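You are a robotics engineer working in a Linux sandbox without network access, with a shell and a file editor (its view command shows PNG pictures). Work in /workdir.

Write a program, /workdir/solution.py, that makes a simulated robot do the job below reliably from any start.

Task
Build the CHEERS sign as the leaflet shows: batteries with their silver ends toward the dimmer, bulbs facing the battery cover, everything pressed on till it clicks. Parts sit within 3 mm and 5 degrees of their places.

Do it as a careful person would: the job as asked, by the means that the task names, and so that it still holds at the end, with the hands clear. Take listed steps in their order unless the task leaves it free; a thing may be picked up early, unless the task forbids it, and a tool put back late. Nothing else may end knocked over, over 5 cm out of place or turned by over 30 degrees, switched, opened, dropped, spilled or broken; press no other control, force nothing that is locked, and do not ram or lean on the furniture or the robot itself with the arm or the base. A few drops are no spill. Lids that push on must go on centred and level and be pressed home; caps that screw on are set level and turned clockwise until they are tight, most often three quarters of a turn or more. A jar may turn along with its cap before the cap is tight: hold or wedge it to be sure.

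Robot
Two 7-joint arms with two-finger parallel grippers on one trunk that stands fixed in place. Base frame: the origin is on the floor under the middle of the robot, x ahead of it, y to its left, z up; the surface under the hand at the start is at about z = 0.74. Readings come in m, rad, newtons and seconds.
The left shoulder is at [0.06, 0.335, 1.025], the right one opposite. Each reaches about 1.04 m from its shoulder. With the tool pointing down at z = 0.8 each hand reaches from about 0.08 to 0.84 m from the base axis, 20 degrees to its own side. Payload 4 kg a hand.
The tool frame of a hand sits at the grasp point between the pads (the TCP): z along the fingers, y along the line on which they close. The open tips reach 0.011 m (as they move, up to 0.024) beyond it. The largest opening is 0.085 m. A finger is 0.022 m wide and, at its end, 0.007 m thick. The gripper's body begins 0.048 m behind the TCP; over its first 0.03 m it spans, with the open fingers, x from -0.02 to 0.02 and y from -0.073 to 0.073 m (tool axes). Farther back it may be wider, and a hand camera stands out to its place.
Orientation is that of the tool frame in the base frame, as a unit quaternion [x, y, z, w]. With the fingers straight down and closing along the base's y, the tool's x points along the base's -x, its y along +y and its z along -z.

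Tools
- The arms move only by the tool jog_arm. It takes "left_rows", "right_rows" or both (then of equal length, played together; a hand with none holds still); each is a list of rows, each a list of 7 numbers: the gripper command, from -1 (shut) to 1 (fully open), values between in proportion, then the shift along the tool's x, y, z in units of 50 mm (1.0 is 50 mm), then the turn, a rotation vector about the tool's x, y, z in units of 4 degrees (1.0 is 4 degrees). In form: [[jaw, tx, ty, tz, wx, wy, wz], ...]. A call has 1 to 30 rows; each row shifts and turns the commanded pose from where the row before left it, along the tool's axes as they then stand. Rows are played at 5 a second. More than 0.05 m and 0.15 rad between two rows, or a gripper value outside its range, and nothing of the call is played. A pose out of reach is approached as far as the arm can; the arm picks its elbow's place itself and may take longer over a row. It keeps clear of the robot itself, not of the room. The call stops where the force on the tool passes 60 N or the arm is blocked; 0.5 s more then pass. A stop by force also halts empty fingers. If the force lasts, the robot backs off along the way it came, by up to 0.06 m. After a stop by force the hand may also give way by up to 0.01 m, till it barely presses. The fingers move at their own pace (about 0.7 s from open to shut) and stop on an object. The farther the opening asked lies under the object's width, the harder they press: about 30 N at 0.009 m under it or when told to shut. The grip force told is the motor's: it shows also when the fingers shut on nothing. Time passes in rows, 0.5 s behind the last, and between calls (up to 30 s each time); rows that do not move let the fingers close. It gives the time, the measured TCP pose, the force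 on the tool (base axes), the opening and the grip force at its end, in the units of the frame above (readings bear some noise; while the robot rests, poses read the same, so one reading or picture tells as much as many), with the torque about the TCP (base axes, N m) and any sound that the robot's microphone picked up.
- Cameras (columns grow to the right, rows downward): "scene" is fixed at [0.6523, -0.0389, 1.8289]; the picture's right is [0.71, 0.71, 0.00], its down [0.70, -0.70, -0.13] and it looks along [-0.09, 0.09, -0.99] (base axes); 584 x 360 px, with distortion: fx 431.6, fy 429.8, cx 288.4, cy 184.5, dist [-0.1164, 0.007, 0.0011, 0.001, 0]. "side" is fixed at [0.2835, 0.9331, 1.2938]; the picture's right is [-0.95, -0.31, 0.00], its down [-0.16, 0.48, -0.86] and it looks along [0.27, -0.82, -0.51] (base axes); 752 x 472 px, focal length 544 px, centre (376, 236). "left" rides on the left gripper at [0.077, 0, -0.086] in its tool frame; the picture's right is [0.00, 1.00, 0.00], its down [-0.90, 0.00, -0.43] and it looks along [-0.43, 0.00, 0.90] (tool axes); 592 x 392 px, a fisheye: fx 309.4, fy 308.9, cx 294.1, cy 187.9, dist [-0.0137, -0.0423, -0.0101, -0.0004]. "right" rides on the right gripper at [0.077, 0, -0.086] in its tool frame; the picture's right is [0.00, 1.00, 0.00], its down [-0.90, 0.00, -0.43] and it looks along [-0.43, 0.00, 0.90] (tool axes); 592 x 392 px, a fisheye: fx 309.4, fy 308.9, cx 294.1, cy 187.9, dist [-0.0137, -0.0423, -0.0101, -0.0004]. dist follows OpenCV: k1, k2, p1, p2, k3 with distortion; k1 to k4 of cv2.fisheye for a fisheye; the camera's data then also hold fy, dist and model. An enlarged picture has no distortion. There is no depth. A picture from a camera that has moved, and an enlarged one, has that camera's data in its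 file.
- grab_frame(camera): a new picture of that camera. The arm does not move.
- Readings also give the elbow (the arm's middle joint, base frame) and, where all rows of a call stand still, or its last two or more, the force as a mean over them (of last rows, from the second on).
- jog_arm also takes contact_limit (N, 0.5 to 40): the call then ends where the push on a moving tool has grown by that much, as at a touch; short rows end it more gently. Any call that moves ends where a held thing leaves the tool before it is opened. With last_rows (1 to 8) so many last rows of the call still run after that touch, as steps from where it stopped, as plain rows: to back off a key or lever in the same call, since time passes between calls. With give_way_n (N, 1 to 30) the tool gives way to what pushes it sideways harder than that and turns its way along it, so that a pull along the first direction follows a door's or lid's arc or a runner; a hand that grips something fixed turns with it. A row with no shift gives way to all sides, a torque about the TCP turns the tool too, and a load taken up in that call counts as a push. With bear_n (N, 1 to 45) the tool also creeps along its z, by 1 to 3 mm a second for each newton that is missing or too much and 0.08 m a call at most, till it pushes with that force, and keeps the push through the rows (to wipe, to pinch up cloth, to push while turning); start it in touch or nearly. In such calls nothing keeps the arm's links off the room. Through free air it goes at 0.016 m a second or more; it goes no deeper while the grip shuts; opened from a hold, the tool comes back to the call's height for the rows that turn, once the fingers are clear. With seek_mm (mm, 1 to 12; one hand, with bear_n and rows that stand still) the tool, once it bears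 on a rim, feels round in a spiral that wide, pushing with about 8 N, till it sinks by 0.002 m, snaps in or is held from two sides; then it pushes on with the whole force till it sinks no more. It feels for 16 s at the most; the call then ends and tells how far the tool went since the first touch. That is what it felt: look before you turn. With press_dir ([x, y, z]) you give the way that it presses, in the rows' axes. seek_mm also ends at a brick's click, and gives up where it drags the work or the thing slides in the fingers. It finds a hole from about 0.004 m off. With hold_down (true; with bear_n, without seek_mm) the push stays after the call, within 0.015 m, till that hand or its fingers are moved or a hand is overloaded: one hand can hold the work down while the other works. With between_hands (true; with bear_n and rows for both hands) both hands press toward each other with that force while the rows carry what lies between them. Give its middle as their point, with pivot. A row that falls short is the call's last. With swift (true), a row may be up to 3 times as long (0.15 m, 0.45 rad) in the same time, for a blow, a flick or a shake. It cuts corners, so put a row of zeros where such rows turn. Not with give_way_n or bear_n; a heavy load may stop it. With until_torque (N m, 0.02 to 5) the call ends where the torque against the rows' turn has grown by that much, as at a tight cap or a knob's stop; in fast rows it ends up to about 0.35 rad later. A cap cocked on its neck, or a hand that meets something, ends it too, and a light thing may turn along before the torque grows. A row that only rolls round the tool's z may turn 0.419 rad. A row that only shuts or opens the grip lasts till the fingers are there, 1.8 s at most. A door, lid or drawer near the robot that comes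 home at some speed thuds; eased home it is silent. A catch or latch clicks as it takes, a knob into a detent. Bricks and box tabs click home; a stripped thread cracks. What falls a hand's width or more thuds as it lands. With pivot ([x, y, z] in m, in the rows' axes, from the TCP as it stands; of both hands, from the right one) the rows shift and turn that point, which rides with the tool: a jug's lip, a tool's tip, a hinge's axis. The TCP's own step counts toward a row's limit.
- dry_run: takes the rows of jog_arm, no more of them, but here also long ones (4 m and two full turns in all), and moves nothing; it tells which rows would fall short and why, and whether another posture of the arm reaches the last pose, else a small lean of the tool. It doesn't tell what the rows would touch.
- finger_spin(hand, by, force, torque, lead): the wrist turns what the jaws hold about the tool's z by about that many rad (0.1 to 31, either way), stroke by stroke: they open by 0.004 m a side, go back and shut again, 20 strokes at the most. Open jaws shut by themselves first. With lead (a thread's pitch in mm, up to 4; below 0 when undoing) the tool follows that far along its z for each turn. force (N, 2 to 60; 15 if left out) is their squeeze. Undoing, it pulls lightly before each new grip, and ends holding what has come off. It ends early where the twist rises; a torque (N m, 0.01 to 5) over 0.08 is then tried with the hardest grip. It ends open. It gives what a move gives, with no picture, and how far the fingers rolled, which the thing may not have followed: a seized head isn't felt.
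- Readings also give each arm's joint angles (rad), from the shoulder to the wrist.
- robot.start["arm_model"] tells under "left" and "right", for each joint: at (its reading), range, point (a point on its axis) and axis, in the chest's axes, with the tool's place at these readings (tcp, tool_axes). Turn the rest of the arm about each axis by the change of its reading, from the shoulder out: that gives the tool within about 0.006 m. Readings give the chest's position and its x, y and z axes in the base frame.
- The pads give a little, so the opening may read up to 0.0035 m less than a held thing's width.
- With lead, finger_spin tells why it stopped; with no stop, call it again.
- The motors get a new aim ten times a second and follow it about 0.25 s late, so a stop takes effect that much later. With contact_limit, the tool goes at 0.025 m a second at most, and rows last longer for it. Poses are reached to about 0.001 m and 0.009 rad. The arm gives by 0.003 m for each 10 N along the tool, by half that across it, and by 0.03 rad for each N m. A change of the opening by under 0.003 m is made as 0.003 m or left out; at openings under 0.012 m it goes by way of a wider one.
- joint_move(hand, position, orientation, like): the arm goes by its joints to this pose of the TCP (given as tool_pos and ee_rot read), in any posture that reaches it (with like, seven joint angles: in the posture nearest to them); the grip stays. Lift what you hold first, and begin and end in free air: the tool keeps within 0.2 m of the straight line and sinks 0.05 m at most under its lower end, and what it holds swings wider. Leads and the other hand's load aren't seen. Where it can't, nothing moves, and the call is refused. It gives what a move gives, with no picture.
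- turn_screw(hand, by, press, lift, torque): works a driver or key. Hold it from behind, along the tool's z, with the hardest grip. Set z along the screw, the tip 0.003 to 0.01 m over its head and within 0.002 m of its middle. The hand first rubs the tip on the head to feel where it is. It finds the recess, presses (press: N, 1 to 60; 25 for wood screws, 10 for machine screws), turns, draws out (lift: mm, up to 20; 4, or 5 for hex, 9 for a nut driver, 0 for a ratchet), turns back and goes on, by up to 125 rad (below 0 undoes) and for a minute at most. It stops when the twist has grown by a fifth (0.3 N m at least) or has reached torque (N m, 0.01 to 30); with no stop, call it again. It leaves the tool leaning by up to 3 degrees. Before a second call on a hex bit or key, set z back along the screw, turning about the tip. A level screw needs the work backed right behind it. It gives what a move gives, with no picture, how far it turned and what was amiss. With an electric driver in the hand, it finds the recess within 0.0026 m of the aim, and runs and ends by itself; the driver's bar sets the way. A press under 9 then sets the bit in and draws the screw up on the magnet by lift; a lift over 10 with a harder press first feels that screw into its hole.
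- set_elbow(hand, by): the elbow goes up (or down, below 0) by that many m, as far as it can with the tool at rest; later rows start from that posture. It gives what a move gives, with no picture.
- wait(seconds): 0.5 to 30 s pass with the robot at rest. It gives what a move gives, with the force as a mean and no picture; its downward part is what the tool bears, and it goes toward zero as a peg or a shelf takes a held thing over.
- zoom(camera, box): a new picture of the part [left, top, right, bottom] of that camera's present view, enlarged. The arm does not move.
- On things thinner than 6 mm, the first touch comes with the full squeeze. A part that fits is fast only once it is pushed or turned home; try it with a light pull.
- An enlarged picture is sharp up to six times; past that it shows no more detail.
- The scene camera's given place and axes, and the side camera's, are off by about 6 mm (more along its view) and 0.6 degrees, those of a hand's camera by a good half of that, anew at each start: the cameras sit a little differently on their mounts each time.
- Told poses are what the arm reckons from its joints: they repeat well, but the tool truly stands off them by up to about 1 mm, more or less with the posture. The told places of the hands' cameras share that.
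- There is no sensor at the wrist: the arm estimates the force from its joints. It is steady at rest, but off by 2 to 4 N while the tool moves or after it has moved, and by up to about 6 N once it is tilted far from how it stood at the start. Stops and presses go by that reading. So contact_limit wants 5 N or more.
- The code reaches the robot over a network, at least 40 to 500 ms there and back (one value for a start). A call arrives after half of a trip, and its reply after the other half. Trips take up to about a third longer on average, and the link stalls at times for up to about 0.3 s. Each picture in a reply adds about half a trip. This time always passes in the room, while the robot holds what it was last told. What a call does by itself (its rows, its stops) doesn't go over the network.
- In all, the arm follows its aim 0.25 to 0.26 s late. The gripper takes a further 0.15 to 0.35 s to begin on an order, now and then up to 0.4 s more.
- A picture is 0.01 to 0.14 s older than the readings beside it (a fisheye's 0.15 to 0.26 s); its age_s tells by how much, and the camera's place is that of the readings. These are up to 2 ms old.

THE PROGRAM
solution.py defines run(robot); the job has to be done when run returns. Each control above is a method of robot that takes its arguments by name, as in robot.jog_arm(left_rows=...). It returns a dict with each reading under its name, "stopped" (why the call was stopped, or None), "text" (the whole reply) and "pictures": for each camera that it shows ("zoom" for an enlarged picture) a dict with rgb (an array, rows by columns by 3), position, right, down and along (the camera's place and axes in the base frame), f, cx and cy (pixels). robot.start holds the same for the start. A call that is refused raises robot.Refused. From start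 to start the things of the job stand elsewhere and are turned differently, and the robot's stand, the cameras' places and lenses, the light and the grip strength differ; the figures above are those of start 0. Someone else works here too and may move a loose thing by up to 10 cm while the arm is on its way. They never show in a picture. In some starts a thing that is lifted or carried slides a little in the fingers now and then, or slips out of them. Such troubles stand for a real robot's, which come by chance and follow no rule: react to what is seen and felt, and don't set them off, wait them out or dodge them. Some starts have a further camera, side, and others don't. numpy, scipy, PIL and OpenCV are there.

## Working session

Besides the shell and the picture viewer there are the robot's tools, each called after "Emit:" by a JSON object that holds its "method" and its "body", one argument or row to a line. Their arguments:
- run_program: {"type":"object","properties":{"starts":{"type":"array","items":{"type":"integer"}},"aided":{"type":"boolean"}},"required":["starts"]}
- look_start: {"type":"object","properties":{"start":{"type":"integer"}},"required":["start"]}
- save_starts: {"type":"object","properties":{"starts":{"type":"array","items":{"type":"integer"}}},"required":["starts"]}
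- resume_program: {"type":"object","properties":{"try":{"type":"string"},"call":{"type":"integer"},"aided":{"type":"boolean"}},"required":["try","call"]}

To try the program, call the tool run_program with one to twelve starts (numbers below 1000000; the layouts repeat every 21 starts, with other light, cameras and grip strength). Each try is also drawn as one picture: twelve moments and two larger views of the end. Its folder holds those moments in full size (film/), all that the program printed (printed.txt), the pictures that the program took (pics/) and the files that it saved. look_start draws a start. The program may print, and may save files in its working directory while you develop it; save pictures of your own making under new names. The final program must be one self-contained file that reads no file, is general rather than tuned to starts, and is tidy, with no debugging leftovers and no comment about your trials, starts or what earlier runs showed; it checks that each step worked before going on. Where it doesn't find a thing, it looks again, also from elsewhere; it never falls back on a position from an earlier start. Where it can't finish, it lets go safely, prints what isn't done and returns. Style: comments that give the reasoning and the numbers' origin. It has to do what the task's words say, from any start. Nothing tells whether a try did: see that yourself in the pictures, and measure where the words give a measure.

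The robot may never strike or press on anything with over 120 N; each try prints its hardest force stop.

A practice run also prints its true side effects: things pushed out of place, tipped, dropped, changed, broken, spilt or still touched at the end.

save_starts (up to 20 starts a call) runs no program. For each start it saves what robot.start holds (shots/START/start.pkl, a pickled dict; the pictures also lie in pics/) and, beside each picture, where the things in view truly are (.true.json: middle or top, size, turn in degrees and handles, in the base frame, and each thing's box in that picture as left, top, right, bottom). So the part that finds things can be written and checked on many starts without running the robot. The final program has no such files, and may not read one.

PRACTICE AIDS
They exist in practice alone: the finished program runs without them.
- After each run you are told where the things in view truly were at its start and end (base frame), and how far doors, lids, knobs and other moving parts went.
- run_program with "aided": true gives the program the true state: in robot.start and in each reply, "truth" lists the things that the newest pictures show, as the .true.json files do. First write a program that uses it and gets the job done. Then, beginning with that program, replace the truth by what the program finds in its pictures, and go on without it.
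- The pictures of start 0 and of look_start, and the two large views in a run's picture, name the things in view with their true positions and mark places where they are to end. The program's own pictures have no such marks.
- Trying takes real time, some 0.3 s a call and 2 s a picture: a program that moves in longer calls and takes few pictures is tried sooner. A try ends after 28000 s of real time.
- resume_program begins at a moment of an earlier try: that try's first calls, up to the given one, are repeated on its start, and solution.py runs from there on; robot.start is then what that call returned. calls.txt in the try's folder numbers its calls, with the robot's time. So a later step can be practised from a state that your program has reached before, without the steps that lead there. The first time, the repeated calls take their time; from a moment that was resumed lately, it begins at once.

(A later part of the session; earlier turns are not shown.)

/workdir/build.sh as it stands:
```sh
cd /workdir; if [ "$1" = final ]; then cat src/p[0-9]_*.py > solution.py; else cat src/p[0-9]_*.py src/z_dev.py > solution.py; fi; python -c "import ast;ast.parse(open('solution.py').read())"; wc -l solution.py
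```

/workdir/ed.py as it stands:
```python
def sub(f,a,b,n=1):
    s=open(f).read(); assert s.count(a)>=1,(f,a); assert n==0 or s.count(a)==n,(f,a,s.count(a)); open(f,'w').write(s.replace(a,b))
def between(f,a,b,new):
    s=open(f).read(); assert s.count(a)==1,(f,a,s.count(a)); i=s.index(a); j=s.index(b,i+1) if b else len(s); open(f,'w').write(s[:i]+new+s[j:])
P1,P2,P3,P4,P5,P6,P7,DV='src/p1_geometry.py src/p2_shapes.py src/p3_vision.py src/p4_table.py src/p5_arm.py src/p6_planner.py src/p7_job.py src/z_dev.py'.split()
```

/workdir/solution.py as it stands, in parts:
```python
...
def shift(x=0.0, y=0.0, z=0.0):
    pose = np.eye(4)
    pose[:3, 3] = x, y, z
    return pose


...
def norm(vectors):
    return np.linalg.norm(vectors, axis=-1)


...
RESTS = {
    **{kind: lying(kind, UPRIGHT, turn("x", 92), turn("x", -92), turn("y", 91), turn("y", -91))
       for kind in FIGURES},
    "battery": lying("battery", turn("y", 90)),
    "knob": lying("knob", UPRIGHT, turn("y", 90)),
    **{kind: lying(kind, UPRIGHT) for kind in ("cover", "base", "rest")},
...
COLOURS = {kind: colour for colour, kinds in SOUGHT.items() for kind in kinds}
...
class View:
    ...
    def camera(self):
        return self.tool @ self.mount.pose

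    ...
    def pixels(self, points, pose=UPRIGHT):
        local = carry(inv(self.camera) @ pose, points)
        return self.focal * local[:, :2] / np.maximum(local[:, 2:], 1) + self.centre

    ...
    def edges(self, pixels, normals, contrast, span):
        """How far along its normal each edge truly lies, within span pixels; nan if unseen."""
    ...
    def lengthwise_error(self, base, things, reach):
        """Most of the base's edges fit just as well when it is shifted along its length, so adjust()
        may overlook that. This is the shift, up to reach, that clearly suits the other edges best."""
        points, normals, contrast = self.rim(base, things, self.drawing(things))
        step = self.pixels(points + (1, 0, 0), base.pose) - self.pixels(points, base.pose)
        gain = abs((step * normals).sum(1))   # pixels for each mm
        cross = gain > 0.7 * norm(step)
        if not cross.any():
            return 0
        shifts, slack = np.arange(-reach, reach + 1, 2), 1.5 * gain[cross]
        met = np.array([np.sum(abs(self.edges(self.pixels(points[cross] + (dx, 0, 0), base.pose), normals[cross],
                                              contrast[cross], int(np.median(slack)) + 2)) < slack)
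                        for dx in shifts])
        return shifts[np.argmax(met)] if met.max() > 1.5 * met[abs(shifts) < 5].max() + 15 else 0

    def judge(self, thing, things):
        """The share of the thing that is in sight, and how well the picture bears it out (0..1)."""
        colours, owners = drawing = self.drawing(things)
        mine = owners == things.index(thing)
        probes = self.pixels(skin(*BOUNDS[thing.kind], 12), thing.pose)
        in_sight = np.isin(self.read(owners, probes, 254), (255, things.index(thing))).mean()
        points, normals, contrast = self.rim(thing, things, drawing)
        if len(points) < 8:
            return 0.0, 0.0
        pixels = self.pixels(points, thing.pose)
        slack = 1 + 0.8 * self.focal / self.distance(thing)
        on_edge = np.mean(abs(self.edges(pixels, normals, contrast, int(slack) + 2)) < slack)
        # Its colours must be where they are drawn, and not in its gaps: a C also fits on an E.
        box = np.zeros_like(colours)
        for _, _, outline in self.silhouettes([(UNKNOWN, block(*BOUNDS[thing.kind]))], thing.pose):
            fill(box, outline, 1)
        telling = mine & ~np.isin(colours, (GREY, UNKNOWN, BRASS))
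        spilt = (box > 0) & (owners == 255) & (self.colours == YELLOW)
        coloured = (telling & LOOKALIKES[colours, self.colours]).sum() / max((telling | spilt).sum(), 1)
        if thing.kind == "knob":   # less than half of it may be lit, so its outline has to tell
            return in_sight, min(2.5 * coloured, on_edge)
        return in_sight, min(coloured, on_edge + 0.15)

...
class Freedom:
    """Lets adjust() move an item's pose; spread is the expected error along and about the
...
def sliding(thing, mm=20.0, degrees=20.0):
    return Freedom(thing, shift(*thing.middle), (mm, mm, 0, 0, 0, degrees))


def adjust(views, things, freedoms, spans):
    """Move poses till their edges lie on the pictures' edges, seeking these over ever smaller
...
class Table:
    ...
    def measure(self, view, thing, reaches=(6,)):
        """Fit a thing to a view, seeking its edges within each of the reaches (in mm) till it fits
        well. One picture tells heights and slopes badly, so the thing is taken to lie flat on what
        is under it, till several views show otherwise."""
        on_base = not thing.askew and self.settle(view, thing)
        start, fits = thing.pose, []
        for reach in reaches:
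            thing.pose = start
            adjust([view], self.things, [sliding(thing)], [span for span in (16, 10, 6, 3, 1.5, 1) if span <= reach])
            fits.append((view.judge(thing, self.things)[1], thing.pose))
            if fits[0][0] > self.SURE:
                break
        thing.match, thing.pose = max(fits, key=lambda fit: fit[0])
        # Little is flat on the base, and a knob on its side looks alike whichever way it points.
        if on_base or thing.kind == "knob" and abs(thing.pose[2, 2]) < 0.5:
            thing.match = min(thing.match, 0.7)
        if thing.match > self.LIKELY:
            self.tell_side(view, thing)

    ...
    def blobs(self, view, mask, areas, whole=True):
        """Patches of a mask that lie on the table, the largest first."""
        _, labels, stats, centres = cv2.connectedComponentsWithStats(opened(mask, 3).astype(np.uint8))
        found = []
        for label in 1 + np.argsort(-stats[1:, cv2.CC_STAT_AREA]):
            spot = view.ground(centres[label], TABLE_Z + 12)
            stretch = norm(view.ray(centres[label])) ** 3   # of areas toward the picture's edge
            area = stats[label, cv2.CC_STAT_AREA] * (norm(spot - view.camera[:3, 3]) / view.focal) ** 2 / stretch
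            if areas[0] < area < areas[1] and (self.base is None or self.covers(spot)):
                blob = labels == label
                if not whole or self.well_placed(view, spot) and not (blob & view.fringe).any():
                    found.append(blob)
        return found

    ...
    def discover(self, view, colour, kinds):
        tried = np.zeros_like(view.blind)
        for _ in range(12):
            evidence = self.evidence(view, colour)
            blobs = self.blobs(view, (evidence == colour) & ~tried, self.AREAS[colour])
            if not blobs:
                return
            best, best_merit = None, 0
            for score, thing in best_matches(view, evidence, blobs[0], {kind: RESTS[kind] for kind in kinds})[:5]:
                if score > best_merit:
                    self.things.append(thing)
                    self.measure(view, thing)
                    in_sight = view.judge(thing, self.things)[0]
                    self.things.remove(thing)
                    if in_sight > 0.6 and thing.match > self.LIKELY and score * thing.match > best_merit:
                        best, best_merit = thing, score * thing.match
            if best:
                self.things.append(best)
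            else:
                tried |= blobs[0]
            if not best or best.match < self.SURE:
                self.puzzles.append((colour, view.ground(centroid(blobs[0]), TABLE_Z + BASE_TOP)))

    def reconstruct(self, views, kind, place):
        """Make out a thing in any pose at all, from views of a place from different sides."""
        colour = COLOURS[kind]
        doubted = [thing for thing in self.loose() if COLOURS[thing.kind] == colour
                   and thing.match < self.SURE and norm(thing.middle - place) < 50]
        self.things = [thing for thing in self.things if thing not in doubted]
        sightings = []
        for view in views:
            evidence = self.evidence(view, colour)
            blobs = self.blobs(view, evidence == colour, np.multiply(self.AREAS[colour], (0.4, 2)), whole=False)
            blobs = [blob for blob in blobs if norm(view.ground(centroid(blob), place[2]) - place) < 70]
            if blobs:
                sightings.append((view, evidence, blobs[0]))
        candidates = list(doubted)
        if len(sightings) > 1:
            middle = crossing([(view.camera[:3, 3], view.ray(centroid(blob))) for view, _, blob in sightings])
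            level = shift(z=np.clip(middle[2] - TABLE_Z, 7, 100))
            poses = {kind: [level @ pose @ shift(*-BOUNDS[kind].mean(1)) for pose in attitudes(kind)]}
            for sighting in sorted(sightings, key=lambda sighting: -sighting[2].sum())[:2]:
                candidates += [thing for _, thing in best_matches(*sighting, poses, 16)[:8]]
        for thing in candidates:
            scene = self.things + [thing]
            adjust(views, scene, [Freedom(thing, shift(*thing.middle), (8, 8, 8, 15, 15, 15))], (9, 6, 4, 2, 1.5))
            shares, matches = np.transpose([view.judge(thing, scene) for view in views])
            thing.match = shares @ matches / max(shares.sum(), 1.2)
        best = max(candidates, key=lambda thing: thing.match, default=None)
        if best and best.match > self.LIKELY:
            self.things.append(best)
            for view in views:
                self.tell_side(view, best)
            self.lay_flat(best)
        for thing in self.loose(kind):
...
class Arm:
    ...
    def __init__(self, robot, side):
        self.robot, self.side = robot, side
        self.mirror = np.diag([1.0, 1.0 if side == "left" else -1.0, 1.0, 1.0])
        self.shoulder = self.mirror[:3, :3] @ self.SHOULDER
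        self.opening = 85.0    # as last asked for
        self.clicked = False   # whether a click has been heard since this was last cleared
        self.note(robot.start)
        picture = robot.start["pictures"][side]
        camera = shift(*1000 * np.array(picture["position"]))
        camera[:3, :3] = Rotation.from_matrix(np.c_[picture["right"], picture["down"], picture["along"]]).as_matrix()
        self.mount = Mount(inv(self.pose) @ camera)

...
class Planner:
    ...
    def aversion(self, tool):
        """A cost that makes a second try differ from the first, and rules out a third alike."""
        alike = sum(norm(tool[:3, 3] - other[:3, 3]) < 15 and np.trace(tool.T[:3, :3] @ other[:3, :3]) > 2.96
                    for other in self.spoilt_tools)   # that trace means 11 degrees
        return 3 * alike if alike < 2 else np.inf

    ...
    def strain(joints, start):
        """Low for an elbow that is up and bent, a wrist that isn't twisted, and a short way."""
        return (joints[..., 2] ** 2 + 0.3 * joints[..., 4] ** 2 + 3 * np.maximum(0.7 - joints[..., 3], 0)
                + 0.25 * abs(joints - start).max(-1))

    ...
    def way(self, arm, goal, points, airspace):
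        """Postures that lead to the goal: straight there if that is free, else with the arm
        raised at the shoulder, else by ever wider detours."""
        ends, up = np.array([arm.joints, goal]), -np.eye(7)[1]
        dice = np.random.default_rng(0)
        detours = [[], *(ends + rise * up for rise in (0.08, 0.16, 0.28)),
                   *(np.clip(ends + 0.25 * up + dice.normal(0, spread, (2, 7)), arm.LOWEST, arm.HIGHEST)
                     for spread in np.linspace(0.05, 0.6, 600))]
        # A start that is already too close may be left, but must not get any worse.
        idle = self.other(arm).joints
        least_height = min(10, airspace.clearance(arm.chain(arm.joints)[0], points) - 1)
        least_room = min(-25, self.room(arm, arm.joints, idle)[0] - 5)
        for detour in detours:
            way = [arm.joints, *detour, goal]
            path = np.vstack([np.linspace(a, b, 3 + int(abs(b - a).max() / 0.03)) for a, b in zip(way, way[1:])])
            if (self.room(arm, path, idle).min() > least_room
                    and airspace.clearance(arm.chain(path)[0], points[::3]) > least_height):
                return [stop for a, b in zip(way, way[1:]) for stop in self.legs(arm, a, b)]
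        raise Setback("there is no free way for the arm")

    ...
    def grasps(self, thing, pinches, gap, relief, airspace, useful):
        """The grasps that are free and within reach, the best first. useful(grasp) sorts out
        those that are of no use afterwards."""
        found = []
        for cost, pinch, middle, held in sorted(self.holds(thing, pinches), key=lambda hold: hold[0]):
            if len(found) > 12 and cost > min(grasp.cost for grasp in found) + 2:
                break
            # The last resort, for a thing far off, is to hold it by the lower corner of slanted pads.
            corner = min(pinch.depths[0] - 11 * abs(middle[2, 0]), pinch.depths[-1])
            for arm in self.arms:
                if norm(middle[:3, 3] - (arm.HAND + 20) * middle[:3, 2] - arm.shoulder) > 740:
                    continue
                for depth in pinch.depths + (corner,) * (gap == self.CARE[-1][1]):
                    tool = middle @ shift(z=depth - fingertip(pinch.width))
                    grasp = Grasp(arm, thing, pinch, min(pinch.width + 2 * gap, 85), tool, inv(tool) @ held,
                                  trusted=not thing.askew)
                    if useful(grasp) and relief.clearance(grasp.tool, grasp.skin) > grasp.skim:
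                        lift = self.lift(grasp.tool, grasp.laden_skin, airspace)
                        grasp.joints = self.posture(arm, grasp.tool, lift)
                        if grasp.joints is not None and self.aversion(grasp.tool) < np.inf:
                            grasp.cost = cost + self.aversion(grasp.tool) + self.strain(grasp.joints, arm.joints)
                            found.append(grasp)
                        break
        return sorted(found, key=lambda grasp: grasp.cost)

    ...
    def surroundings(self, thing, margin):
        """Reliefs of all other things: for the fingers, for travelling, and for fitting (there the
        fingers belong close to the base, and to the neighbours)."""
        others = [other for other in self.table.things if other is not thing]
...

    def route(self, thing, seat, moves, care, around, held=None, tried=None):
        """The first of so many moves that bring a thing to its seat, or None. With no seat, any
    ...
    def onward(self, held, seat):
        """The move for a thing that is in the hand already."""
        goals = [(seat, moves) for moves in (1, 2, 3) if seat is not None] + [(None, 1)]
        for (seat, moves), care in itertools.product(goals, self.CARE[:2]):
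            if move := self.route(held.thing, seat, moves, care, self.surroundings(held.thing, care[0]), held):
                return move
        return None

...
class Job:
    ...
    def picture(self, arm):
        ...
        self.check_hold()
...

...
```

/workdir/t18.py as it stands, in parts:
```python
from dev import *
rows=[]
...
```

```bash
cd /workdir && export OMP_NUM_THREADS=1; python - <<'E'
from ed import *
between(P3,'''        if not cross.any():
''','''    def judge(''','''        if not cross.any():
            return 0
        points, normals, contrast, slack = points[cross], normals[cross], contrast[cross], 1.5 * gain[cross]
        shifts, span = np.arange(-reach, reach + 1, 2), int(np.median(slack)) + 2
        misses = [self.edges(self.pixels(points + (dx, 0, 0), base.pose), normals, contrast, span)
                  for dx in shifts]
        met = (np.abs(misses) < slack).sum(1)
        return shifts[np.argmax(met)] if met.max() > 1.5 * met[abs(shifts) < 5].max() + 15 else 0

''')
sub(P4,'''            adjust([view], self.things, [sliding(thing)], [span for span in (16, 10, 6, 3, 1.5, 1) if span <= reach])
''','''            spans = [span for span in (16, 10, 6, 3, 1.5, 1) if span <= reach]
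            adjust([view], self.things, [sliding(thing)], spans)
''')
sub(P4,'''            area = stats[label, cv2.CC_STAT_AREA] * (norm(spot - view.camera[:3, 3]) / view.focal) ** 2 / stretch
''','''            scale = norm(spot - view.camera[:3, 3]) / view.focal
            area = stats[label, cv2.CC_STAT_AREA] * scale ** 2 / stretch
''')
sub(P4,'''        tried = np.zeros_like(view.blind)
''','''        """Add the things of some kinds that explain a colour's blobs, the largest blob first."""
        tried, rests = np.zeros_like(view.blind), {kind: RESTS[kind] for kind in kinds}
''')
sub(P4,"blobs[0], {kind: RESTS[kind] for kind in kinds})[:5]","blobs[0], rests)[:5]")
sub(P4,'''        colour = COLOURS[kind]
        doubted''','''        colour = COLOURS[kind]
        areas = np.multiply(self.AREAS[colour], (0.4, 2))
        doubted''')
sub(P4,"np.multiply(self.AREAS[colour], (0.4, 2)), whole=False)","areas, whole=False)")
sub(P4,'''            scene = self.things + [thing]
            adjust(views, scene, [Freedom(thing, shift(*thing.middle), (8, 8, 8, 15, 15, 15))], (9, 6, 4, 2, 1.5))
''','''            scene, freedom = self.things + [thing], Freedom(thing, shift(*thing.middle), (8, 8, 8, 15, 15, 15))
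            adjust(views, scene, [freedom], (9, 6, 4, 2, 1.5))
''')
sub(P4,'''scene, freedom = self.things + [thing], Freedom(thing, shift(*thing.middle), (8, 8, 8, 15, 15, 15))
''','''scene = self.things + [thing]
            freedom = Freedom(thing, shift(*thing.middle), (8, 8, 8, 15, 15, 15))
''')
sub(P5,'''        camera[:3, :3] = Rotation.from_matrix(np.c_[picture["right"], picture["down"], picture["along"]]).as_matrix()
''','''        axes = np.c_[picture["right"], picture["down"], picture["along"]]
        camera[:3, :3] = Rotation.from_matrix(axes).as_matrix()   # told in few digits, so made square
''')
sub(P6,'''            path = np.vstack([np.linspace(a, b, 3 + int(abs(b - a).max() / 0.03)) for a, b in zip(way, way[1:])])
''','''            path = np.vstack([np.linspace(a, b, 3 + int(abs(b - a).max() / 0.03))
                              for a, b in zip(way, way[1:])])
''')
sub(P6,'''                        if grasp.joints is not None and self.aversion(grasp.tool) < np.inf:
                            grasp.cost = cost + self.aversion(grasp.tool) + self.strain(grasp.joints, arm.joints)
''','''                        aversion = self.aversion(grasp.tool)
                        if grasp.joints is not None and aversion < np.inf:
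                            grasp.cost = cost + aversion + self.strain(grasp.joints, arm.joints)
''')
sub(P6,'''            if move := self.route(held.thing, seat, moves, care, self.surroundings(held.thing, care[0]), held):
''','''            around = self.surroundings(held.thing, care[0])
            if move := self.route(held.thing, seat, moves, care, around, held):
''')
E
sh build.sh final; awk 'length>110' solution.py; python t18.py 020_start38 ; python t3.py "[0,7]"; sh build.sh; mkdir -p src_021 && cp src/* src_021/
```

```text
1945 solution.py
020_start38 1 True [-1.65  0.08  0.11]
020_start38 5 True [ 0.69 -3.52  0.25]
0 bat:L0 bat:L0 bat:R6/6TTL0 cov:L0 kno:L0 sha:R1L0 C:R1L0 H:L1L1L0 E:R1L0 E:L1L1L0 R:L1L0 S:L1L1R0 sha:R1L0 | 12s max 5.4 trav 304 legs 79
7 bat:L0 bat:L0 bat:R0 cov:R0R0 kno:R0 sha:L1L0 C:R1R1L0 H:L1L0 E:L1L1L0 E:R1L1R0 R:L1L0 S:L1L1R0 sha:L1R1R0 | 7s max 0.4 trav 324 legs 100
2054 solution.py
```

Emit:
{"method": "run_program", "body": {
  "starts": [47,48,49,50,51,52,53,54,55,56,57,59]
}}

```text
start 47: the program ran to its end; ended at 1785 s after 926 calls; force stops 0; side effects: none; picture: runs/021_start47/film.png
truly, at the start (base frame, m): battery middle [0.756, 0.255, 0.747], turned -1.0 degrees; battery middle [0.75, 0.18, 0.754], turned 4.0 degrees; battery middle [0.752, 0.342, 0.747], turned -23.0 degrees; battery cover middle [0.824, 0.102, 0.751], turned -89.0 degrees; dimmer knob middle [0.813, 0.332, 0.749], turned -68.0 degrees; shamrock middle [0.704, -0.217, 0.751], turned 0.0 degrees; c letter middle [0.708, -0.31, 0.751], turned 100.0 degrees; h letter middle [0.83, 0.404, 0.751], turned 91.0 degrees; e letter middle [0.496, 0.166, 0.751], turned 1.0 degrees; e letter middle [0.49, 0.053, 0.751],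 turned 71.0 degrees; r letter middle [0.624, 0.399, 0.751], turned -105.0 degrees; s letter middle [0.759, 0.512, 0.751], turned 42.0 degrees; shamrock middle [0.462, -0.263, 0.751], turned 26.0 degrees; sign base middle [0.655, 0.1, 0.762], turned -90.0 degrees; cell rest middle [0.74, 0.07, 0.743], turned -93.0 degrees
truly, at the end (base frame, m): battery middle [0.632, 0.143, 0.777], turned -90.0 degrees; battery middle [0.631, 0.201, 0.777], turned -90.0 degrees; battery middle [0.632, 0.085, 0.777], turned -90.0 degrees; battery cover middle [0.631, 0.143, 0.778], turned 90.0 degrees; dimmer knob middle [0.631, -0.03, 0.775], turned -124.0 degrees; shamrock middle [0.682, 0.289, 0.802], turned -90.0 degrees; c letter middle [0.682, 0.235, 0.804], turned -90.0 degrees; h letter middle [0.682, 0.181, 0.804], turned -90.0 degrees; e letter middle [0.682, 0.127, 0.804], turned -90.0 degrees; e letter middle [0.682, 0.073, 0.804], turned -90.0 degrees; r letter middle [0.495, 0.023, 0.778], turned -175.0 degrees; s letter middle [0.759, 0.512, 0.751], turned 42.0 degrees; shamrock middle [0.462, -0.263, 0.751], turned 26.0 degrees
[1063] Setback: the R has slid too far in the fingers
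[1116] Setback: the R has slid too far in the fingers
[1170] Setback: the R has slid too far in the fingers
[1224] Setback: the R has slid too far in the fingers
[1277] Setback: the R has slid too far in the fingers
[1330] Setback: the R has slid too far in the fingers
[1384] Setback: the R has slid too far in the fingers
[1438] Setback: the R has slid too far in the fingers
[1491] Setback: the R has slid too far in the fingers
[1546] Setback: the R has slid too far in the fingers
[1600] Setback: the R has slid too far in the fingers
[1654] Setback: the R has slid too far in the fingers
[1706] Setback: the R has slid too far in the fingers
[1760] Setback: the R has slid too far in the fingers
[1760] Giving up, as the R has slid too far in the fingers. Not done: R, S, shamrock
[1785] END pictures 130

start 48: the program ran to its end; ended at 1569 s after 786 calls; force stops 0; side effects: none; picture: runs/021_start48/film.png
truly, at the start (base frame, m): battery middle [0.649, 0.38, 0.747], turned 151.0 degrees; battery middle [0.595, -0.133, 0.747], turned -168.0 degrees; battery middle [0.71, -0.252, 0.747], turned -153.0 degrees; battery cover middle [0.743, 0.151, 0.751], turned -113.0 degrees; dimmer knob middle [0.703, -0.158, 0.749], turned 120.0 degrees; shamrock middle [0.622, -0.335, 0.751], turned -70.0 degrees; c letter middle [0.441, -0.122, 0.751], turned -56.0 degrees; h letter middle [0.57, 0.603, 0.751], turned 150.0 degrees; e letter middle [0.756, 0.458, 0.751], turned 151.0 degrees; e letter middle [0.644, -0.037, 0.751], turned -87.0 degrees; r letter middle [0.484, 0.475, 0.751], turned 62.0 degrees; s letter middle [0.748, 0.336, 0.751], turned 121.0 degrees; shamrock middle [0.45, 0.179, 0.751], turned 55.0 degrees; sign base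 middle [0.555, 0.15, 0.762], turned -90.0 degrees; cell rest middle [0.665, 0.15, 0.743], turned -90.0 degrees
truly, at the end (base frame, m): battery middle [0.531, 0.251, 0.777], turned -90.0 degrees; battery middle [0.531, 0.193, 0.777], turned -90.0 degrees; battery middle [0.531, 0.135, 0.777], turned -90.0 degrees; battery cover middle [0.531, 0.193, 0.778], turned -90.0 degrees; dimmer knob middle [0.531, 0.02, 0.775], turned 155.0 degrees; shamrock middle [0.582, 0.339, 0.802], turned -90.0 degrees; c letter middle [0.582, 0.285, 0.804], turned -90.0 degrees; h letter middle [0.582, 0.231, 0.804], turned -90.0 degrees; e letter middle [0.582, 0.123, 0.804], turned -90.0 degrees; e letter middle [0.582, 0.177, 0.804], turned -90.0 degrees; r letter middle [0.582, 0.069, 0.804], turned -90.0 degrees; s letter middle [0.582, 0.015, 0.804], turned -90.0 degrees; shamrock middle [0.582, -0.039, 0.802], turned -90.0 degrees; sign base middle [0.555, 0.15, 0.762], turned -90.0 degrees
[522] Setback: the C has slipped out of the fingers
[600] Setback: the C has slid too far in the fingers
[608] Setback: the C has slipped out of the fingers
[656] Setback: the C lies otherwise than was thought
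[973] Setback: the E has slid too far in the fingers
[1495] Setback: the shamrock has slipped out of the fingers
[1569] END pictures 109

start 49: the program ran to its end; ended at 1806 s after 763 calls; force stops 0; side effects: none; picture: runs/021_start49/film.png
truly, at the start (base frame, m): battery middle [0.783, 0.286, 0.747], turned -38.0 degrees; battery middle [0.478, -0.106, 0.747], turned 14.0 degrees; battery middle [0.7, 0.123, 0.754], turned 6.0 degrees; battery cover middle [0.812, 0.071, 0.751], turned 62.0 degrees; dimmer knob middle [0.698, -0.057, 0.749], turned -46.0 degrees; shamrock middle [0.388, -0.13, 0.751], turned -56.0 degrees; c letter middle [0.473, -0.347, 0.751], turned -108.0 degrees; h letter middle [0.616, 0.583, 0.751], turned 34.0 degrees; e letter middle [0.416, 0.383, 0.751], turned -127.0 degrees; e letter middle [0.775, -0.183, 0.751], turned 36.0 degrees; r letter middle [0.742, 0.413, 0.751], turned -98.0 degrees; s letter middle [0.711, 0.529, 0.751], turned -179.0 degrees; shamrock middle [0.457, 0.046, 0.751], turned -115.0 degrees; sign base middle [0.605, 0.1, 0.762], turned -90.0 degrees; cell rest middle [0.709, 0.128, 0.743], turned -96.0 degrees
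truly, at the end (base frame, m): battery middle [0.582, 0.143, 0.777], turned -90.0 degrees; battery middle [0.582, 0.085, 0.777], turned -90.0 degrees; battery middle [0.581, 0.201, 0.777], turned -90.0 degrees; battery cover middle [0.581, 0.143, 0.778], turned 90.0 degrees; dimmer knob middle [0.581, -0.03, 0.775], turned -18.0 degrees; shamrock middle [0.632, -0.089, 0.802], turned -90.0 degrees; c letter middle [0.632, 0.235, 0.804], turned -90.0 degrees; h letter middle [0.632, 0.181, 0.804], turned -90.0 degrees; e letter middle [0.632, 0.127, 0.804], turned -90.0 degrees; e letter middle [0.632, 0.073, 0.804], turned -90.0 degrees; r letter middle [0.632, 0.019, 0.804], turned -90.0 degrees; s letter middle [0.632, -0.035, 0.804], turned -90.0 degrees; shamrock middle [0.632, 0.289, 0.802], turned -90.0 degrees; sign base middle [0.605, 0.1, 0.762], turned -90.0 degrees
[613] Setback: the fingers did not close on the C as they should
[620] Setback: the C is not where it was
[1390] Setback: the S has slipped out of the fingers
[1806] END pictures 103

start 50: the program ran to its end; ended at 2556 s after 1154 calls; force stops 0; side effects: none; picture: runs/021_start50/film.png
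truly, at the start (base frame, m): battery middle [0.426, 0.234, 0.747], turned -179.0 degrees; battery middle [0.685, 0.288, 0.754], turned -153.0 degrees; battery middle [0.448, 0.093, 0.747], turned 73.0 degrees; battery cover middle [0.762, 0.291, 0.751], turned -103.0 degrees; dimmer knob middle [0.402, 0.272, 0.749], turned -165.0 degrees; shamrock middle [0.753, 0.034, 0.751], turned 114.0 degrees; c letter middle [0.565, -0.062, 0.751], turned -151.0 degrees; h letter middle [0.504, 0.572, 0.751], turned 86.0 degrees; e letter middle [0.664, 0.584, 0.751], turned -69.0 degrees; e letter middle [0.67, -0.231, 0.751], turned 62.0 degrees; r letter middle [0.68, 0.435, 0.751], turned -104.0 degrees; s letter middle [0.726, 0.684, 0.751], turned 96.0 degrees; shamrock middle [0.715, -0.081, 0.751], turned -41.0 degrees; sign base middle [0.555, 0.25, 0.762], turned -90.0 degrees; cell rest middle [0.678, 0.181, 0.743], turned -91.0 degrees
truly, at the end (base frame, m): battery middle [0.534, 0.235, 0.777], turned -90.0 degrees; battery middle [0.533, 0.351, 0.777], turned -90.0 degrees; battery middle [0.533, 0.293, 0.777], turned -89.0 degrees; battery cover middle [0.533, 0.293, 0.778], turned -89.0 degrees; dimmer knob middle [0.535, 0.12, 0.775], turned -149.0 degrees; shamrock middle [0.753, 0.034, 0.751], turned 114.0 degrees; c letter middle [0.583, 0.386, 0.804], turned -89.0 degrees; h letter middle [0.584, 0.332, 0.804], turned -89.0 degrees; e letter middle [0.584, 0.278, 0.804], turned -89.0 degrees; e letter middle [0.408, 0.251, 0.778], turned 180.0 degrees; r letter middle [0.68, 0.435, 0.751], turned -104.0 degrees; s letter middle [0.726, 0.684, 0.751], turned 96.0 degrees; shamrock middle [0.583, 0.44, 0.802], turned -89.0 degrees; sign base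 middle [0.558, 0.25, 0.762], turned -89.0 degrees
[781] Setback: the H met something above the table
[1009] Setback: the E has slipped out of the fingers
[1088] Setback: the E has slipped out of the fingers
[1200] Setback: the E does not click home
[1321] Setback: the E does not click home
[1442] Setback: the E does not click home
[1564] Setback: the E does not click home
[1684] Setback: the E does not click home
[1805] Setback: the E does not click home
[1926] Setback: the E does not click home
[2046] Setback: the E does not click home
[2168] Setback: the E does not click home
[2290] Setback: the E does not click home
[2410] Setback: the E does not click home
[2531] Setback: the E does not click home
[2531] Giving up, as the E does not click home. Not done: E, R, S, shamrock
[2556] END pictures 179

start 51: the program ran to its end; ended at 1387 s after 686 calls; force stops 0; side effects: none; picture: runs/021_start51/film.png
truly, at the start (base frame, m): battery middle [0.822, 0.226, 0.747], turned -98.0 degrees; battery middle [0.397, 0.083, 0.747], turned -164.0 degrees; battery middle [0.781, 0.383, 0.747], turned -85.0 degrees; battery cover middle [0.73, 0.286, 0.751], turned -86.0 degrees; dimmer knob middle [0.645, 0.055, 0.749], turned -45.0 degrees; shamrock middle [0.646, -0.147, 0.751], turned 109.0 degrees; c letter middle [0.369, 0.015, 0.751], turned -92.0 degrees; h letter middle [0.769, 0.529, 0.751], turned -73.0 degrees; e letter middle [0.478, 0.598, 0.751], turned 45.0 degrees; e letter middle [0.525, -0.088, 0.751], turned 4.0 degrees; r letter middle [0.41, 0.406, 0.751], turned 78.0 degrees; s letter middle [0.564, 0.716, 0.751], turned -15.0 degrees; shamrock middle [0.672, -0.019, 0.751], turned -26.0 degrees; sign base middle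 [0.555, 0.25, 0.762], turned -90.0 degrees; cell rest middle [0.665, 0.25, 0.743], turned -90.0 degrees
truly, at the end (base frame, m): battery middle [0.531, 0.235, 0.777], turned -90.0 degrees; battery middle [0.531, 0.293, 0.777], turned -90.0 degrees; battery middle [0.531, 0.351, 0.777], turned -90.0 degrees; battery cover middle [0.531, 0.293, 0.778], turned -90.0 degrees; dimmer knob middle [0.531, 0.12, 0.775], turned -69.0 degrees; shamrock middle [0.582, 0.061, 0.802], turned -90.0 degrees; c letter middle [0.582, 0.385, 0.804], turned -91.0 degrees; h letter middle [0.582, 0.331, 0.804], turned -90.0 degrees; e letter middle [0.582, 0.277, 0.804], turned -90.0 degrees; e letter middle [0.582, 0.223, 0.804], turned -90.0 degrees; r letter middle [0.582, 0.169, 0.804], turned -90.0 degrees; s letter middle [0.582, 0.115, 0.804], turned -90.0 degrees; shamrock middle [0.582, 0.439, 0.802], turned -90.0 degrees; sign base middle [0.555, 0.25, 0.762], turned -90.0 degrees; cell rest middle [0.665, 0.25, 0.743], turned -90.0 degrees
[1387] END pictures 102

start 52: the program ran to its end; ended at 1522 s after 711 calls; force stops 0; side effects: none; picture: runs/021_start52/film.png
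truly, at the start (base frame, m): battery middle [0.456, 0.063, 0.747], turned -1.0 degrees; battery middle [0.777, 0.304, 0.747], turned 66.0 degrees; battery middle [0.722, -0.222, 0.747], turned 151.0 degrees; battery cover middle [0.8, 0.056, 0.751], turned 77.0 degrees; dimmer knob middle [0.735, -0.076, 0.749], turned 61.0 degrees; shamrock middle [0.55, -0.326, 0.751], turned 177.0 degrees; c letter middle [0.4, -0.288, 0.751], turned -44.0 degrees; h letter middle [0.464, 0.165, 0.751], turned -111.0 degrees; e letter middle [0.601, 0.625, 0.751], turned 125.0 degrees; e letter middle [0.466, -0.187, 0.751], turned -79.0 degrees; r letter middle [0.415, 0.258, 0.751], turned 6.0 degrees; s letter middle [0.73, 0.449, 0.751], turned 125.0 degrees; shamrock middle [0.483, -0.061, 0.751], turned -69.0 degrees; sign base middle [0.605, 0.15, 0.762], turned -90.0 degrees; cell rest middle [0.715, 0.15, 0.743], turned -90.0 degrees
truly, at the end (base frame, m): battery middle [0.581, 0.193, 0.777], turned -90.0 degrees; battery middle [0.581, 0.251, 0.777], turned -90.0 degrees; battery middle [0.581, 0.135, 0.777], turned -90.0 degrees; battery cover middle [0.581, 0.193, 0.778], turned 90.0 degrees; dimmer knob middle [0.581, 0.02, 0.775], turned 58.0 degrees; shamrock middle [0.632, -0.039, 0.802], turned -90.0 degrees; c letter middle [0.632, 0.285, 0.804], turned -90.0 degrees; h letter middle [0.632, 0.231, 0.804], turned -90.0 degrees; e letter middle [0.632, 0.123, 0.804], turned -90.0 degrees; e letter middle [0.632, 0.177, 0.804], turned -90.0 degrees; r letter middle [0.632, 0.069, 0.804], turned -90.0 degrees; s letter middle [0.632, 0.015, 0.804], turned -90.0 degrees; shamrock middle [0.632, 0.339, 0.802], turned -89.0 degrees; sign base middle [0.605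, 0.15, 0.762], turned -90.0 degrees
[1522] END pictures 96

start 53: the program ran to its end; ended at 1645 s after 819 calls; force stops 0; side effects: none; picture: runs/021_start53/film.png
truly, at the start (base frame, m): battery middle [0.34, 0.388, 0.747], turned 15.0 degrees; battery middle [0.712, -0.067, 0.747], turned -127.0 degrees; battery middle [0.419, 0.304, 0.747], turned -176.0 degrees; battery cover middle [0.724, 0.28, 0.751], turned -86.0 degrees; dimmer knob middle [0.325, 0.007, 0.749], turned 103.0 degrees; shamrock middle [0.499, -0.15, 0.751], turned 7.0 degrees; c letter middle [0.638, -0.228, 0.751], turned 160.0 degrees; h letter middle [0.604, 0.614, 0.751], turned -24.0 degrees; e letter middle [0.496, 0.585, 0.751], turned -5.0 degrees; e letter middle [0.594, -0.017, 0.751], turned -118.0 degrees; r letter middle [0.708, 0.431, 0.751], turned -6.0 degrees; s letter middle [0.462, 0.453, 0.751], turned -38.0 degrees; shamrock middle [0.844, -0.012, 0.751], turned -103.0 degrees; sign base middle [0.555, 0.25, 0.762], turned -90.0 degrees; cell rest middle [0.665, 0.25, 0.743], turned -90.0 degrees
truly, at the end (base frame, m): battery middle [0.531, 0.293, 0.777], turned -90.0 degrees; battery middle [0.531, 0.235, 0.777], turned -90.0 degrees; battery middle [0.531, 0.351, 0.777], turned -90.0 degrees; battery cover middle [0.531, 0.293, 0.778], turned -90.0 degrees; dimmer knob middle [0.531, 0.12, 0.775], turned 105.0 degrees; shamrock middle [0.582, 0.439, 0.802], turned -90.0 degrees; c letter middle [0.582, 0.385, 0.804], turned -90.0 degrees; h letter middle [0.582, 0.331, 0.804], turned -90.0 degrees; e letter middle [0.582, 0.277, 0.804], turned -90.0 degrees; e letter middle [0.582, 0.223, 0.804], turned -90.0 degrees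; r letter middle [0.582, 0.169, 0.804], turned -90.0 degrees; s letter middle [0.582, 0.115, 0.804], turned -90.0 degrees; shamrock middle [0.844, -0.012, 0.751], turned -103.0 degrees; sign base middle [0.555, 0.25, 0.762], turned -90.0 degrees; cell rest middle [0.665, 0.25, 0.743], turned -90.0 degrees
[1122] Setback: there is no free way for the arm
[1122] Setback: there is no free way for the arm
[1122] Setback: there is no free way for the arm
[1122] Setback: there is no free way for the arm
[1147] Setback: the shamrock lies otherwise than was thought
[1333] Setback: there is no free way for the arm
[1640] Giving up, as no shamrock is to be seen where it can be taken. Not done: shamrock
[1645] END pictures 161

start 54: the program ran to its end; ended at 1690 s after 786 calls; force stops 0; side effects: none; picture: runs/021_start54/film.png
truly, at the start (base frame, m): battery middle [0.573, 0.397, 0.747], turned 9.0 degrees; battery middle [0.656, -0.18, 0.747], turned 33.0 degrees; battery middle [0.477, 0.143, 0.747], turned 113.0 degrees; battery cover middle [0.768, 0.166, 0.751], turned -86.0 degrees; dimmer knob middle [0.697, -0.243, 0.749], turned -80.0 degrees; shamrock middle [0.533, -0.287, 0.751], turned -174.0 degrees; c letter middle [0.798, -0.315, 0.751], turned 168.0 degrees; h letter middle [0.643, 0.552, 0.751], turned 87.0 degrees; e letter middle [0.487, 0.513, 0.751], turned -84.0 degrees; e letter middle [0.745, -0.131, 0.751], turned 101.0 degrees; r letter middle [0.723, 0.391, 0.751], turned -16.0 degrees; s letter middle [0.479, 0.382, 0.751], turned 56.0 degrees; shamrock middle [0.429, 0.043, 0.751], turned 102.0 degrees; sign base middle [0.605, 0.1, 0.762], turned -90.0 degrees; cell rest middle [0.715, 0.1, 0.743],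 turned -90.0 degrees
truly, at the end (base frame, m): battery middle [0.581, 0.143, 0.777], turned -90.0 degrees; battery middle [0.581, 0.085, 0.777], turned -90.0 degrees; battery middle [0.581, 0.201, 0.777], turned -90.0 degrees; battery cover middle [0.581, 0.143, 0.778], turned -90.0 degrees; dimmer knob middle [0.581, -0.03, 0.775], turned -43.0 degrees; shamrock middle [0.632, -0.089, 0.802], turned -90.0 degrees; c letter middle [0.632, 0.235, 0.804], turned -90.0 degrees; h letter middle [0.632, 0.181, 0.804], turned -90.0 degrees; e letter middle [0.632, 0.127, 0.804], turned -90.0 degrees; e letter middle [0.632, 0.073, 0.804], turned -90.0 degrees; r letter middle [0.632, 0.019, 0.804], turned -90.0 degrees; s letter middle [0.632, -0.035, 0.804], turned -90.0 degrees; shamrock middle [0.632, 0.289, 0.802], turned -90.0 degrees; sign base middle [0.605, 0.1, 0.762], turned -90.0 degrees
[562] Setback: the C is not where it was
[772] Setback: the H has slipped out of the fingers
[909] Setback: the E has slipped out of the fingers
[944] Setback: the E has slipped out of the fingers
[1036] Setback: the E has slid too far in the fingers
[1175] Setback: the E has slipped out of the fingers
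[1690] END pictures 108

start 55: the program ran to its end; ended at 3465 s after 1364 calls; force stops 0; side effects: none; picture: runs/021_start55/film.png
truly, at the start (base frame, m): battery middle [0.692, -0.013, 0.747], turned -76.0 degrees; battery middle [0.746, -0.021, 0.747], turned -119.0 degrees; battery middle [0.789, 0.15, 0.747], turned -134.0 degrees; battery cover middle [0.709, 0.135, 0.751], turned -88.0 degrees; dimmer knob middle [0.665, -0.11, 0.749], turned 80.0 degrees; shamrock middle [0.526, -0.215, 0.751], turned 80.0 degrees; c letter middle [0.378, -0.196, 0.751], turned -17.0 degrees; h letter middle [0.532, 0.547, 0.751], turned -64.0 degrees; e letter middle [0.671, 0.437, 0.751], turned 148.0 degrees; e letter middle [0.43, 0.074, 0.751], turned -153.0 degrees; r letter middle [0.436, 0.311, 0.751], turned 104.0 degrees; s letter middle [0.642, 0.626, 0.751], turned -31.0 degrees; shamrock middle [0.513, -0.106, 0.751], turned -61.0 degrees; sign base middle [0.555, 0.2, 0.762], turned -90.0 degrees; cell rest middle [0.665, 0.2, 0.743], turned -90.0 degrees
truly, at the end (base frame, m): battery middle [0.525, 0.303, 0.777], turned -91.0 degrees; battery middle [0.524, 0.245, 0.777], turned -92.0 degrees; battery middle [0.522, 0.187, 0.777], turned -91.0 degrees; battery cover middle [0.524, 0.245, 0.778], turned -91.0 degrees; dimmer knob middle [0.519, 0.072, 0.775], turned -32.0 degrees; shamrock middle [0.569, 0.012, 0.802], turned -91.0 degrees; c letter middle [0.577, 0.336, 0.804], turned -91.0 degrees; h letter middle [0.576, 0.282, 0.804], turned -91.0 degrees; e letter middle [0.574, 0.228, 0.804], turned -91.0 degrees; e letter middle [0.573, 0.174, 0.804], turned -91.0 degrees; r letter middle [0.572, 0.12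, 0.804], turned -91.0 degrees; s letter middle [0.57, 0.066, 0.804], turned -91.0 degrees; shamrock middle [0.578, 0.39, 0.802], turned -91.0 degrees; sign base middle [0.547, 0.201, 0.762], turned -91.0 degrees; cell rest middle [0.665, 0.2, 0.743], turned -90.0 degrees
[282] Setback: the battery has slipped out of the fingers
[316] Setback: the battery has slipped out of the fingers
[405] Setback: the battery has slipped out of the fingers
[523] Setback: the knob is not where it was
[621] Setback: the knob does not click home
[826] Setback: the fingers did not close on the knob as they should
[930] Setback: the knob is not where it was
[944] Setback: the knob is not where it was
[1698] Setback: the E has slipped out of the fingers
[1889] Setback: the E lies otherwise than was thought
[1959] Setback: the E lies otherwise than was thought
[2059] Setback: the E is not where it was
[2221] Setback: the E does not click home
[2330] Setback: the E has slid too far in the fingers
[2455] Setback: the E does not click home
[2584] Setback: the E does not click home
[2740] Setback: the E does not click home
[2885] Setback: the E does not click home
[3224] Setback: the S has slid too far in the fingers
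[3338] Setback: the shamrock has slipped out of the fingers
[3464] END pictures 203

start 56: the program ran to its end; ended at 1920 s after 902 calls; force stops 0; side effects: none; picture: runs/021_start56/film.png
truly, at the start (base frame, m): battery middle [0.708, 0.466, 0.747], turned 25.0 degrees; battery middle [0.479, -0.05, 0.747], turned -12.0 degrees; battery middle [0.774, 0.087, 0.747], turned 83.0 degrees; battery cover middle [0.813, 0.308, 0.751], turned -86.0 degrees; dimmer knob middle [0.825, 0.011, 0.749], turned 20.0 degrees; shamrock middle [0.706, -0.089, 0.751], turned 157.0 degrees; c letter middle [0.453, 0.018, 0.751], turned -102.0 degrees; h letter middle [0.741, 0.539, 0.751], turned 31.0 degrees; e letter middle [0.468, 0.37, 0.751], turned 6.0 degrees; e letter middle [0.456, 0.197, 0.751], turned -139.0 degrees; r letter middle [0.737, 0.608, 0.751], turned 78.0 degrees; s letter middle [0.483, 0.571, 0.751], turned -61.0 degrees; shamrock middle [0.605, -0.113, 0.751], turned -4.0 degrees; sign base middle [0.605, 0.25, 0.762], turned -90.0 degrees; cell rest middle [0.715, 0.309, 0.743], turned -85.0 degrees
truly, at the end (base frame, m): battery middle [0.582, 0.293, 0.777], turned -90.0 degrees; battery middle [0.582, 0.351, 0.777], turned -90.0 degrees; battery middle [0.582, 0.235, 0.777], turned -90.0 degrees; battery cover middle [0.581, 0.293, 0.778], turned 90.0 degrees; dimmer knob middle [0.581, 0.12, 0.775], turned -13.0 degrees; shamrock middle [0.632, 0.061, 0.802], turned -90.0 degrees; c letter middle [0.632, 0.385, 0.804], turned -90.0 degrees; h letter middle [0.632, 0.331, 0.804], turned -90.0 degrees; e letter middle [0.632, 0.277, 0.804], turned -90.0 degrees; e letter middle [0.632, 0.223, 0.804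], turned -90.0 degrees; r letter middle [0.632, 0.169, 0.804], turned -90.0 degrees; s letter middle [0.632, 0.115, 0.804], turned -90.0 degrees; shamrock middle [0.632, 0.439, 0.802], turned -90.0 degrees; sign base middle [0.605, 0.25, 0.762], turned -90.0 degrees
[272] Setback: the battery has slipped out of the fingers
[430] Setback: the cover has slipped out of the fingers
[739] Setback: the C has slipped out of the fingers
[771] Setback: the C has slipped out of the fingers
[1011] Setback: the H has slid too far in the fingers
[1406] Setback: the R met something above the table
[1432] Setback: the R is not where it was
[1503] Setback: the R has slipped out of the fingers
[1651] Setback: the S has slipped out of the fingers
[1920] END pictures 126

start 57: the program ran to its end; ended at 1651 s after 768 calls; force stops 0; side effects: none; picture: runs/021_start57/film.png
truly, at the start (base frame, m): battery middle [0.756, 0.336, 0.747], turned 125.0 degrees; battery middle [0.75, 0.236, 0.747], turned 71.0 degrees; battery middle [0.453, 0.003, 0.747], turned 64.0 degrees; battery cover middle [0.745, 0.098, 0.751], turned -66.0 degrees; dimmer knob middle [0.757, -0.147, 0.749], turned 180.0 degrees; shamrock middle [0.363, -0.231, 0.751], turned -38.0 degrees; c letter middle [0.586, -0.196, 0.751], turned -70.0 degrees; h letter middle [0.462, 0.394, 0.751], turned -92.0 degrees; e letter middle [0.487, 0.482, 0.751], turned 81.0 degrees; e letter middle [0.469, -0.389, 0.751], turned -2.0 degrees; r letter middle [0.669, 0.329, 0.751], turned 151.0 degrees; s letter middle [0.638, 0.465, 0.751], turned 100.0 degrees; shamrock middle [0.436, -0.089, 0.751], turned 111.0 degrees; sign base middle [0.555, 0.1, 0.762], turned -90.0 degrees;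 cell rest middle [0.665, 0.1, 0.743], turned -90.0 degrees
truly, at the end (base frame, m): battery middle [0.532, 0.085, 0.777], turned -90.0 degrees; battery middle [0.531, 0.143, 0.777], turned -90.0 degrees; battery middle [0.532, 0.201, 0.777], turned -90.0 degrees; battery cover middle [0.531, 0.143, 0.778], turned -90.0 degrees; dimmer knob middle [0.531, -0.03, 0.775], turned 168.0 degrees; shamrock middle [0.582, -0.089, 0.802], turned -90.0 degrees; c letter middle [0.582, 0.235, 0.804], turned -91.0 degrees; h letter middle [0.582, 0.181, 0.804], turned -90.0 degrees; e letter middle [0.582, 0.127, 0.804], turned -90.0 degrees; e letter middle [0.582, 0.073, 0.804], turned -90.0 degrees; r letter middle [0.582, 0.019, 0.804], turned -90.0 degrees; s letter middle [0.582, -0.035, 0.804], turned -90.0 degrees; shamrock middle [0.582, 0.289, 0.802], turned -90.0 degrees; sign base middle [0.555, 0.1, 0.762], turned -90.0 degrees
[320] Setback: the fingers met something on their way to the cover
[471] Setback: the shamrock has slipped out of the fingers
[641] Setback: the C has slipped out of the fingers
[890] Setback: the H has slid too far in the fingers
[1651] END pictures 109

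start 59: the program ran to its end; ended at 1449 s after 697 calls; force stops 0; side effects: none; picture: runs/021_start59/film.png
truly, at the start (base frame, m): battery middle [0.638, 0.577, 0.747], turned -158.0 degrees; battery middle [0.672, -0.037, 0.747], turned 108.0 degrees; battery middle [0.45, 0.325, 0.747], turned -117.0 degrees; battery cover middle [0.728, 0.233, 0.751], turned -78.0 degrees; dimmer knob middle [0.673, 0.071, 0.749], turned 7.0 degrees; shamrock middle [0.751, -0.03, 0.751], turned 19.0 degrees; c letter middle [0.597, -0.068, 0.751], turned 47.0 degrees; h letter middle [0.752, 0.47, 0.751], turned -20.0 degrees; e letter middle [0.469, 0.728, 0.751], turned 75.0 degrees; e letter middle [0.393, -0.011, 0.751], turned -163.0 degrees; r letter middle [0.716, 0.415, 0.751], turned -120.0 degrees; s letter middle [0.38, 0.442, 0.751], turned 91.0 degrees; shamrock middle [0.662, -0.205, 0.751], turned 145.0 degrees; sign base middle [0.555, 0.25, 0.762], turned -90.0 degrees; cell rest middle [0.665, 0.25, 0.743], turned -90.0 degrees
truly, at the end (base frame, m): battery middle [0.531, 0.293, 0.777], turned -90.0 degrees; battery middle [0.531, 0.235, 0.777], turned -89.0 degrees; battery middle [0.531, 0.351, 0.777], turned -90.0 degrees; battery cover middle [0.531, 0.293, 0.778], turned -90.0 degrees; dimmer knob middle [0.531, 0.12, 0.775], turned -21.0 degrees; shamrock middle [0.582, 0.439, 0.802], turned -90.0 degrees; c letter middle [0.582, 0.385, 0.804], turned -90.0 degrees; h letter middle [0.582, 0.331, 0.804], turned -90.0 degrees; e letter middle [0.582, 0.223, 0.804], turned -90.0 degrees; e letter middle [0.582, 0.277, 0.804], turned -90.0 degrees; r letter middle [0.582, 0.169, 0.804], turned -90.0 degrees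; s letter middle [0.582, 0.115, 0.804], turned -90.0 degrees; shamrock middle [0.582, 0.061, 0.802], turned -90.0 degrees; sign base middle [0.555, 0.25, 0.762], turned -90.0 degrees; cell rest middle [0.665, 0.25, 0.743], turned -90.0 degrees
[161] Setback: the fingers did not close on the battery as they should
[175] Setback: the battery is not where it was
[572] Setback: the C has slipped out of the fingers
[782] Setback: the H has slid too far in the fingers
[791] Setback: the H has slipped out of the fingers
[1449] END pictures 99
```

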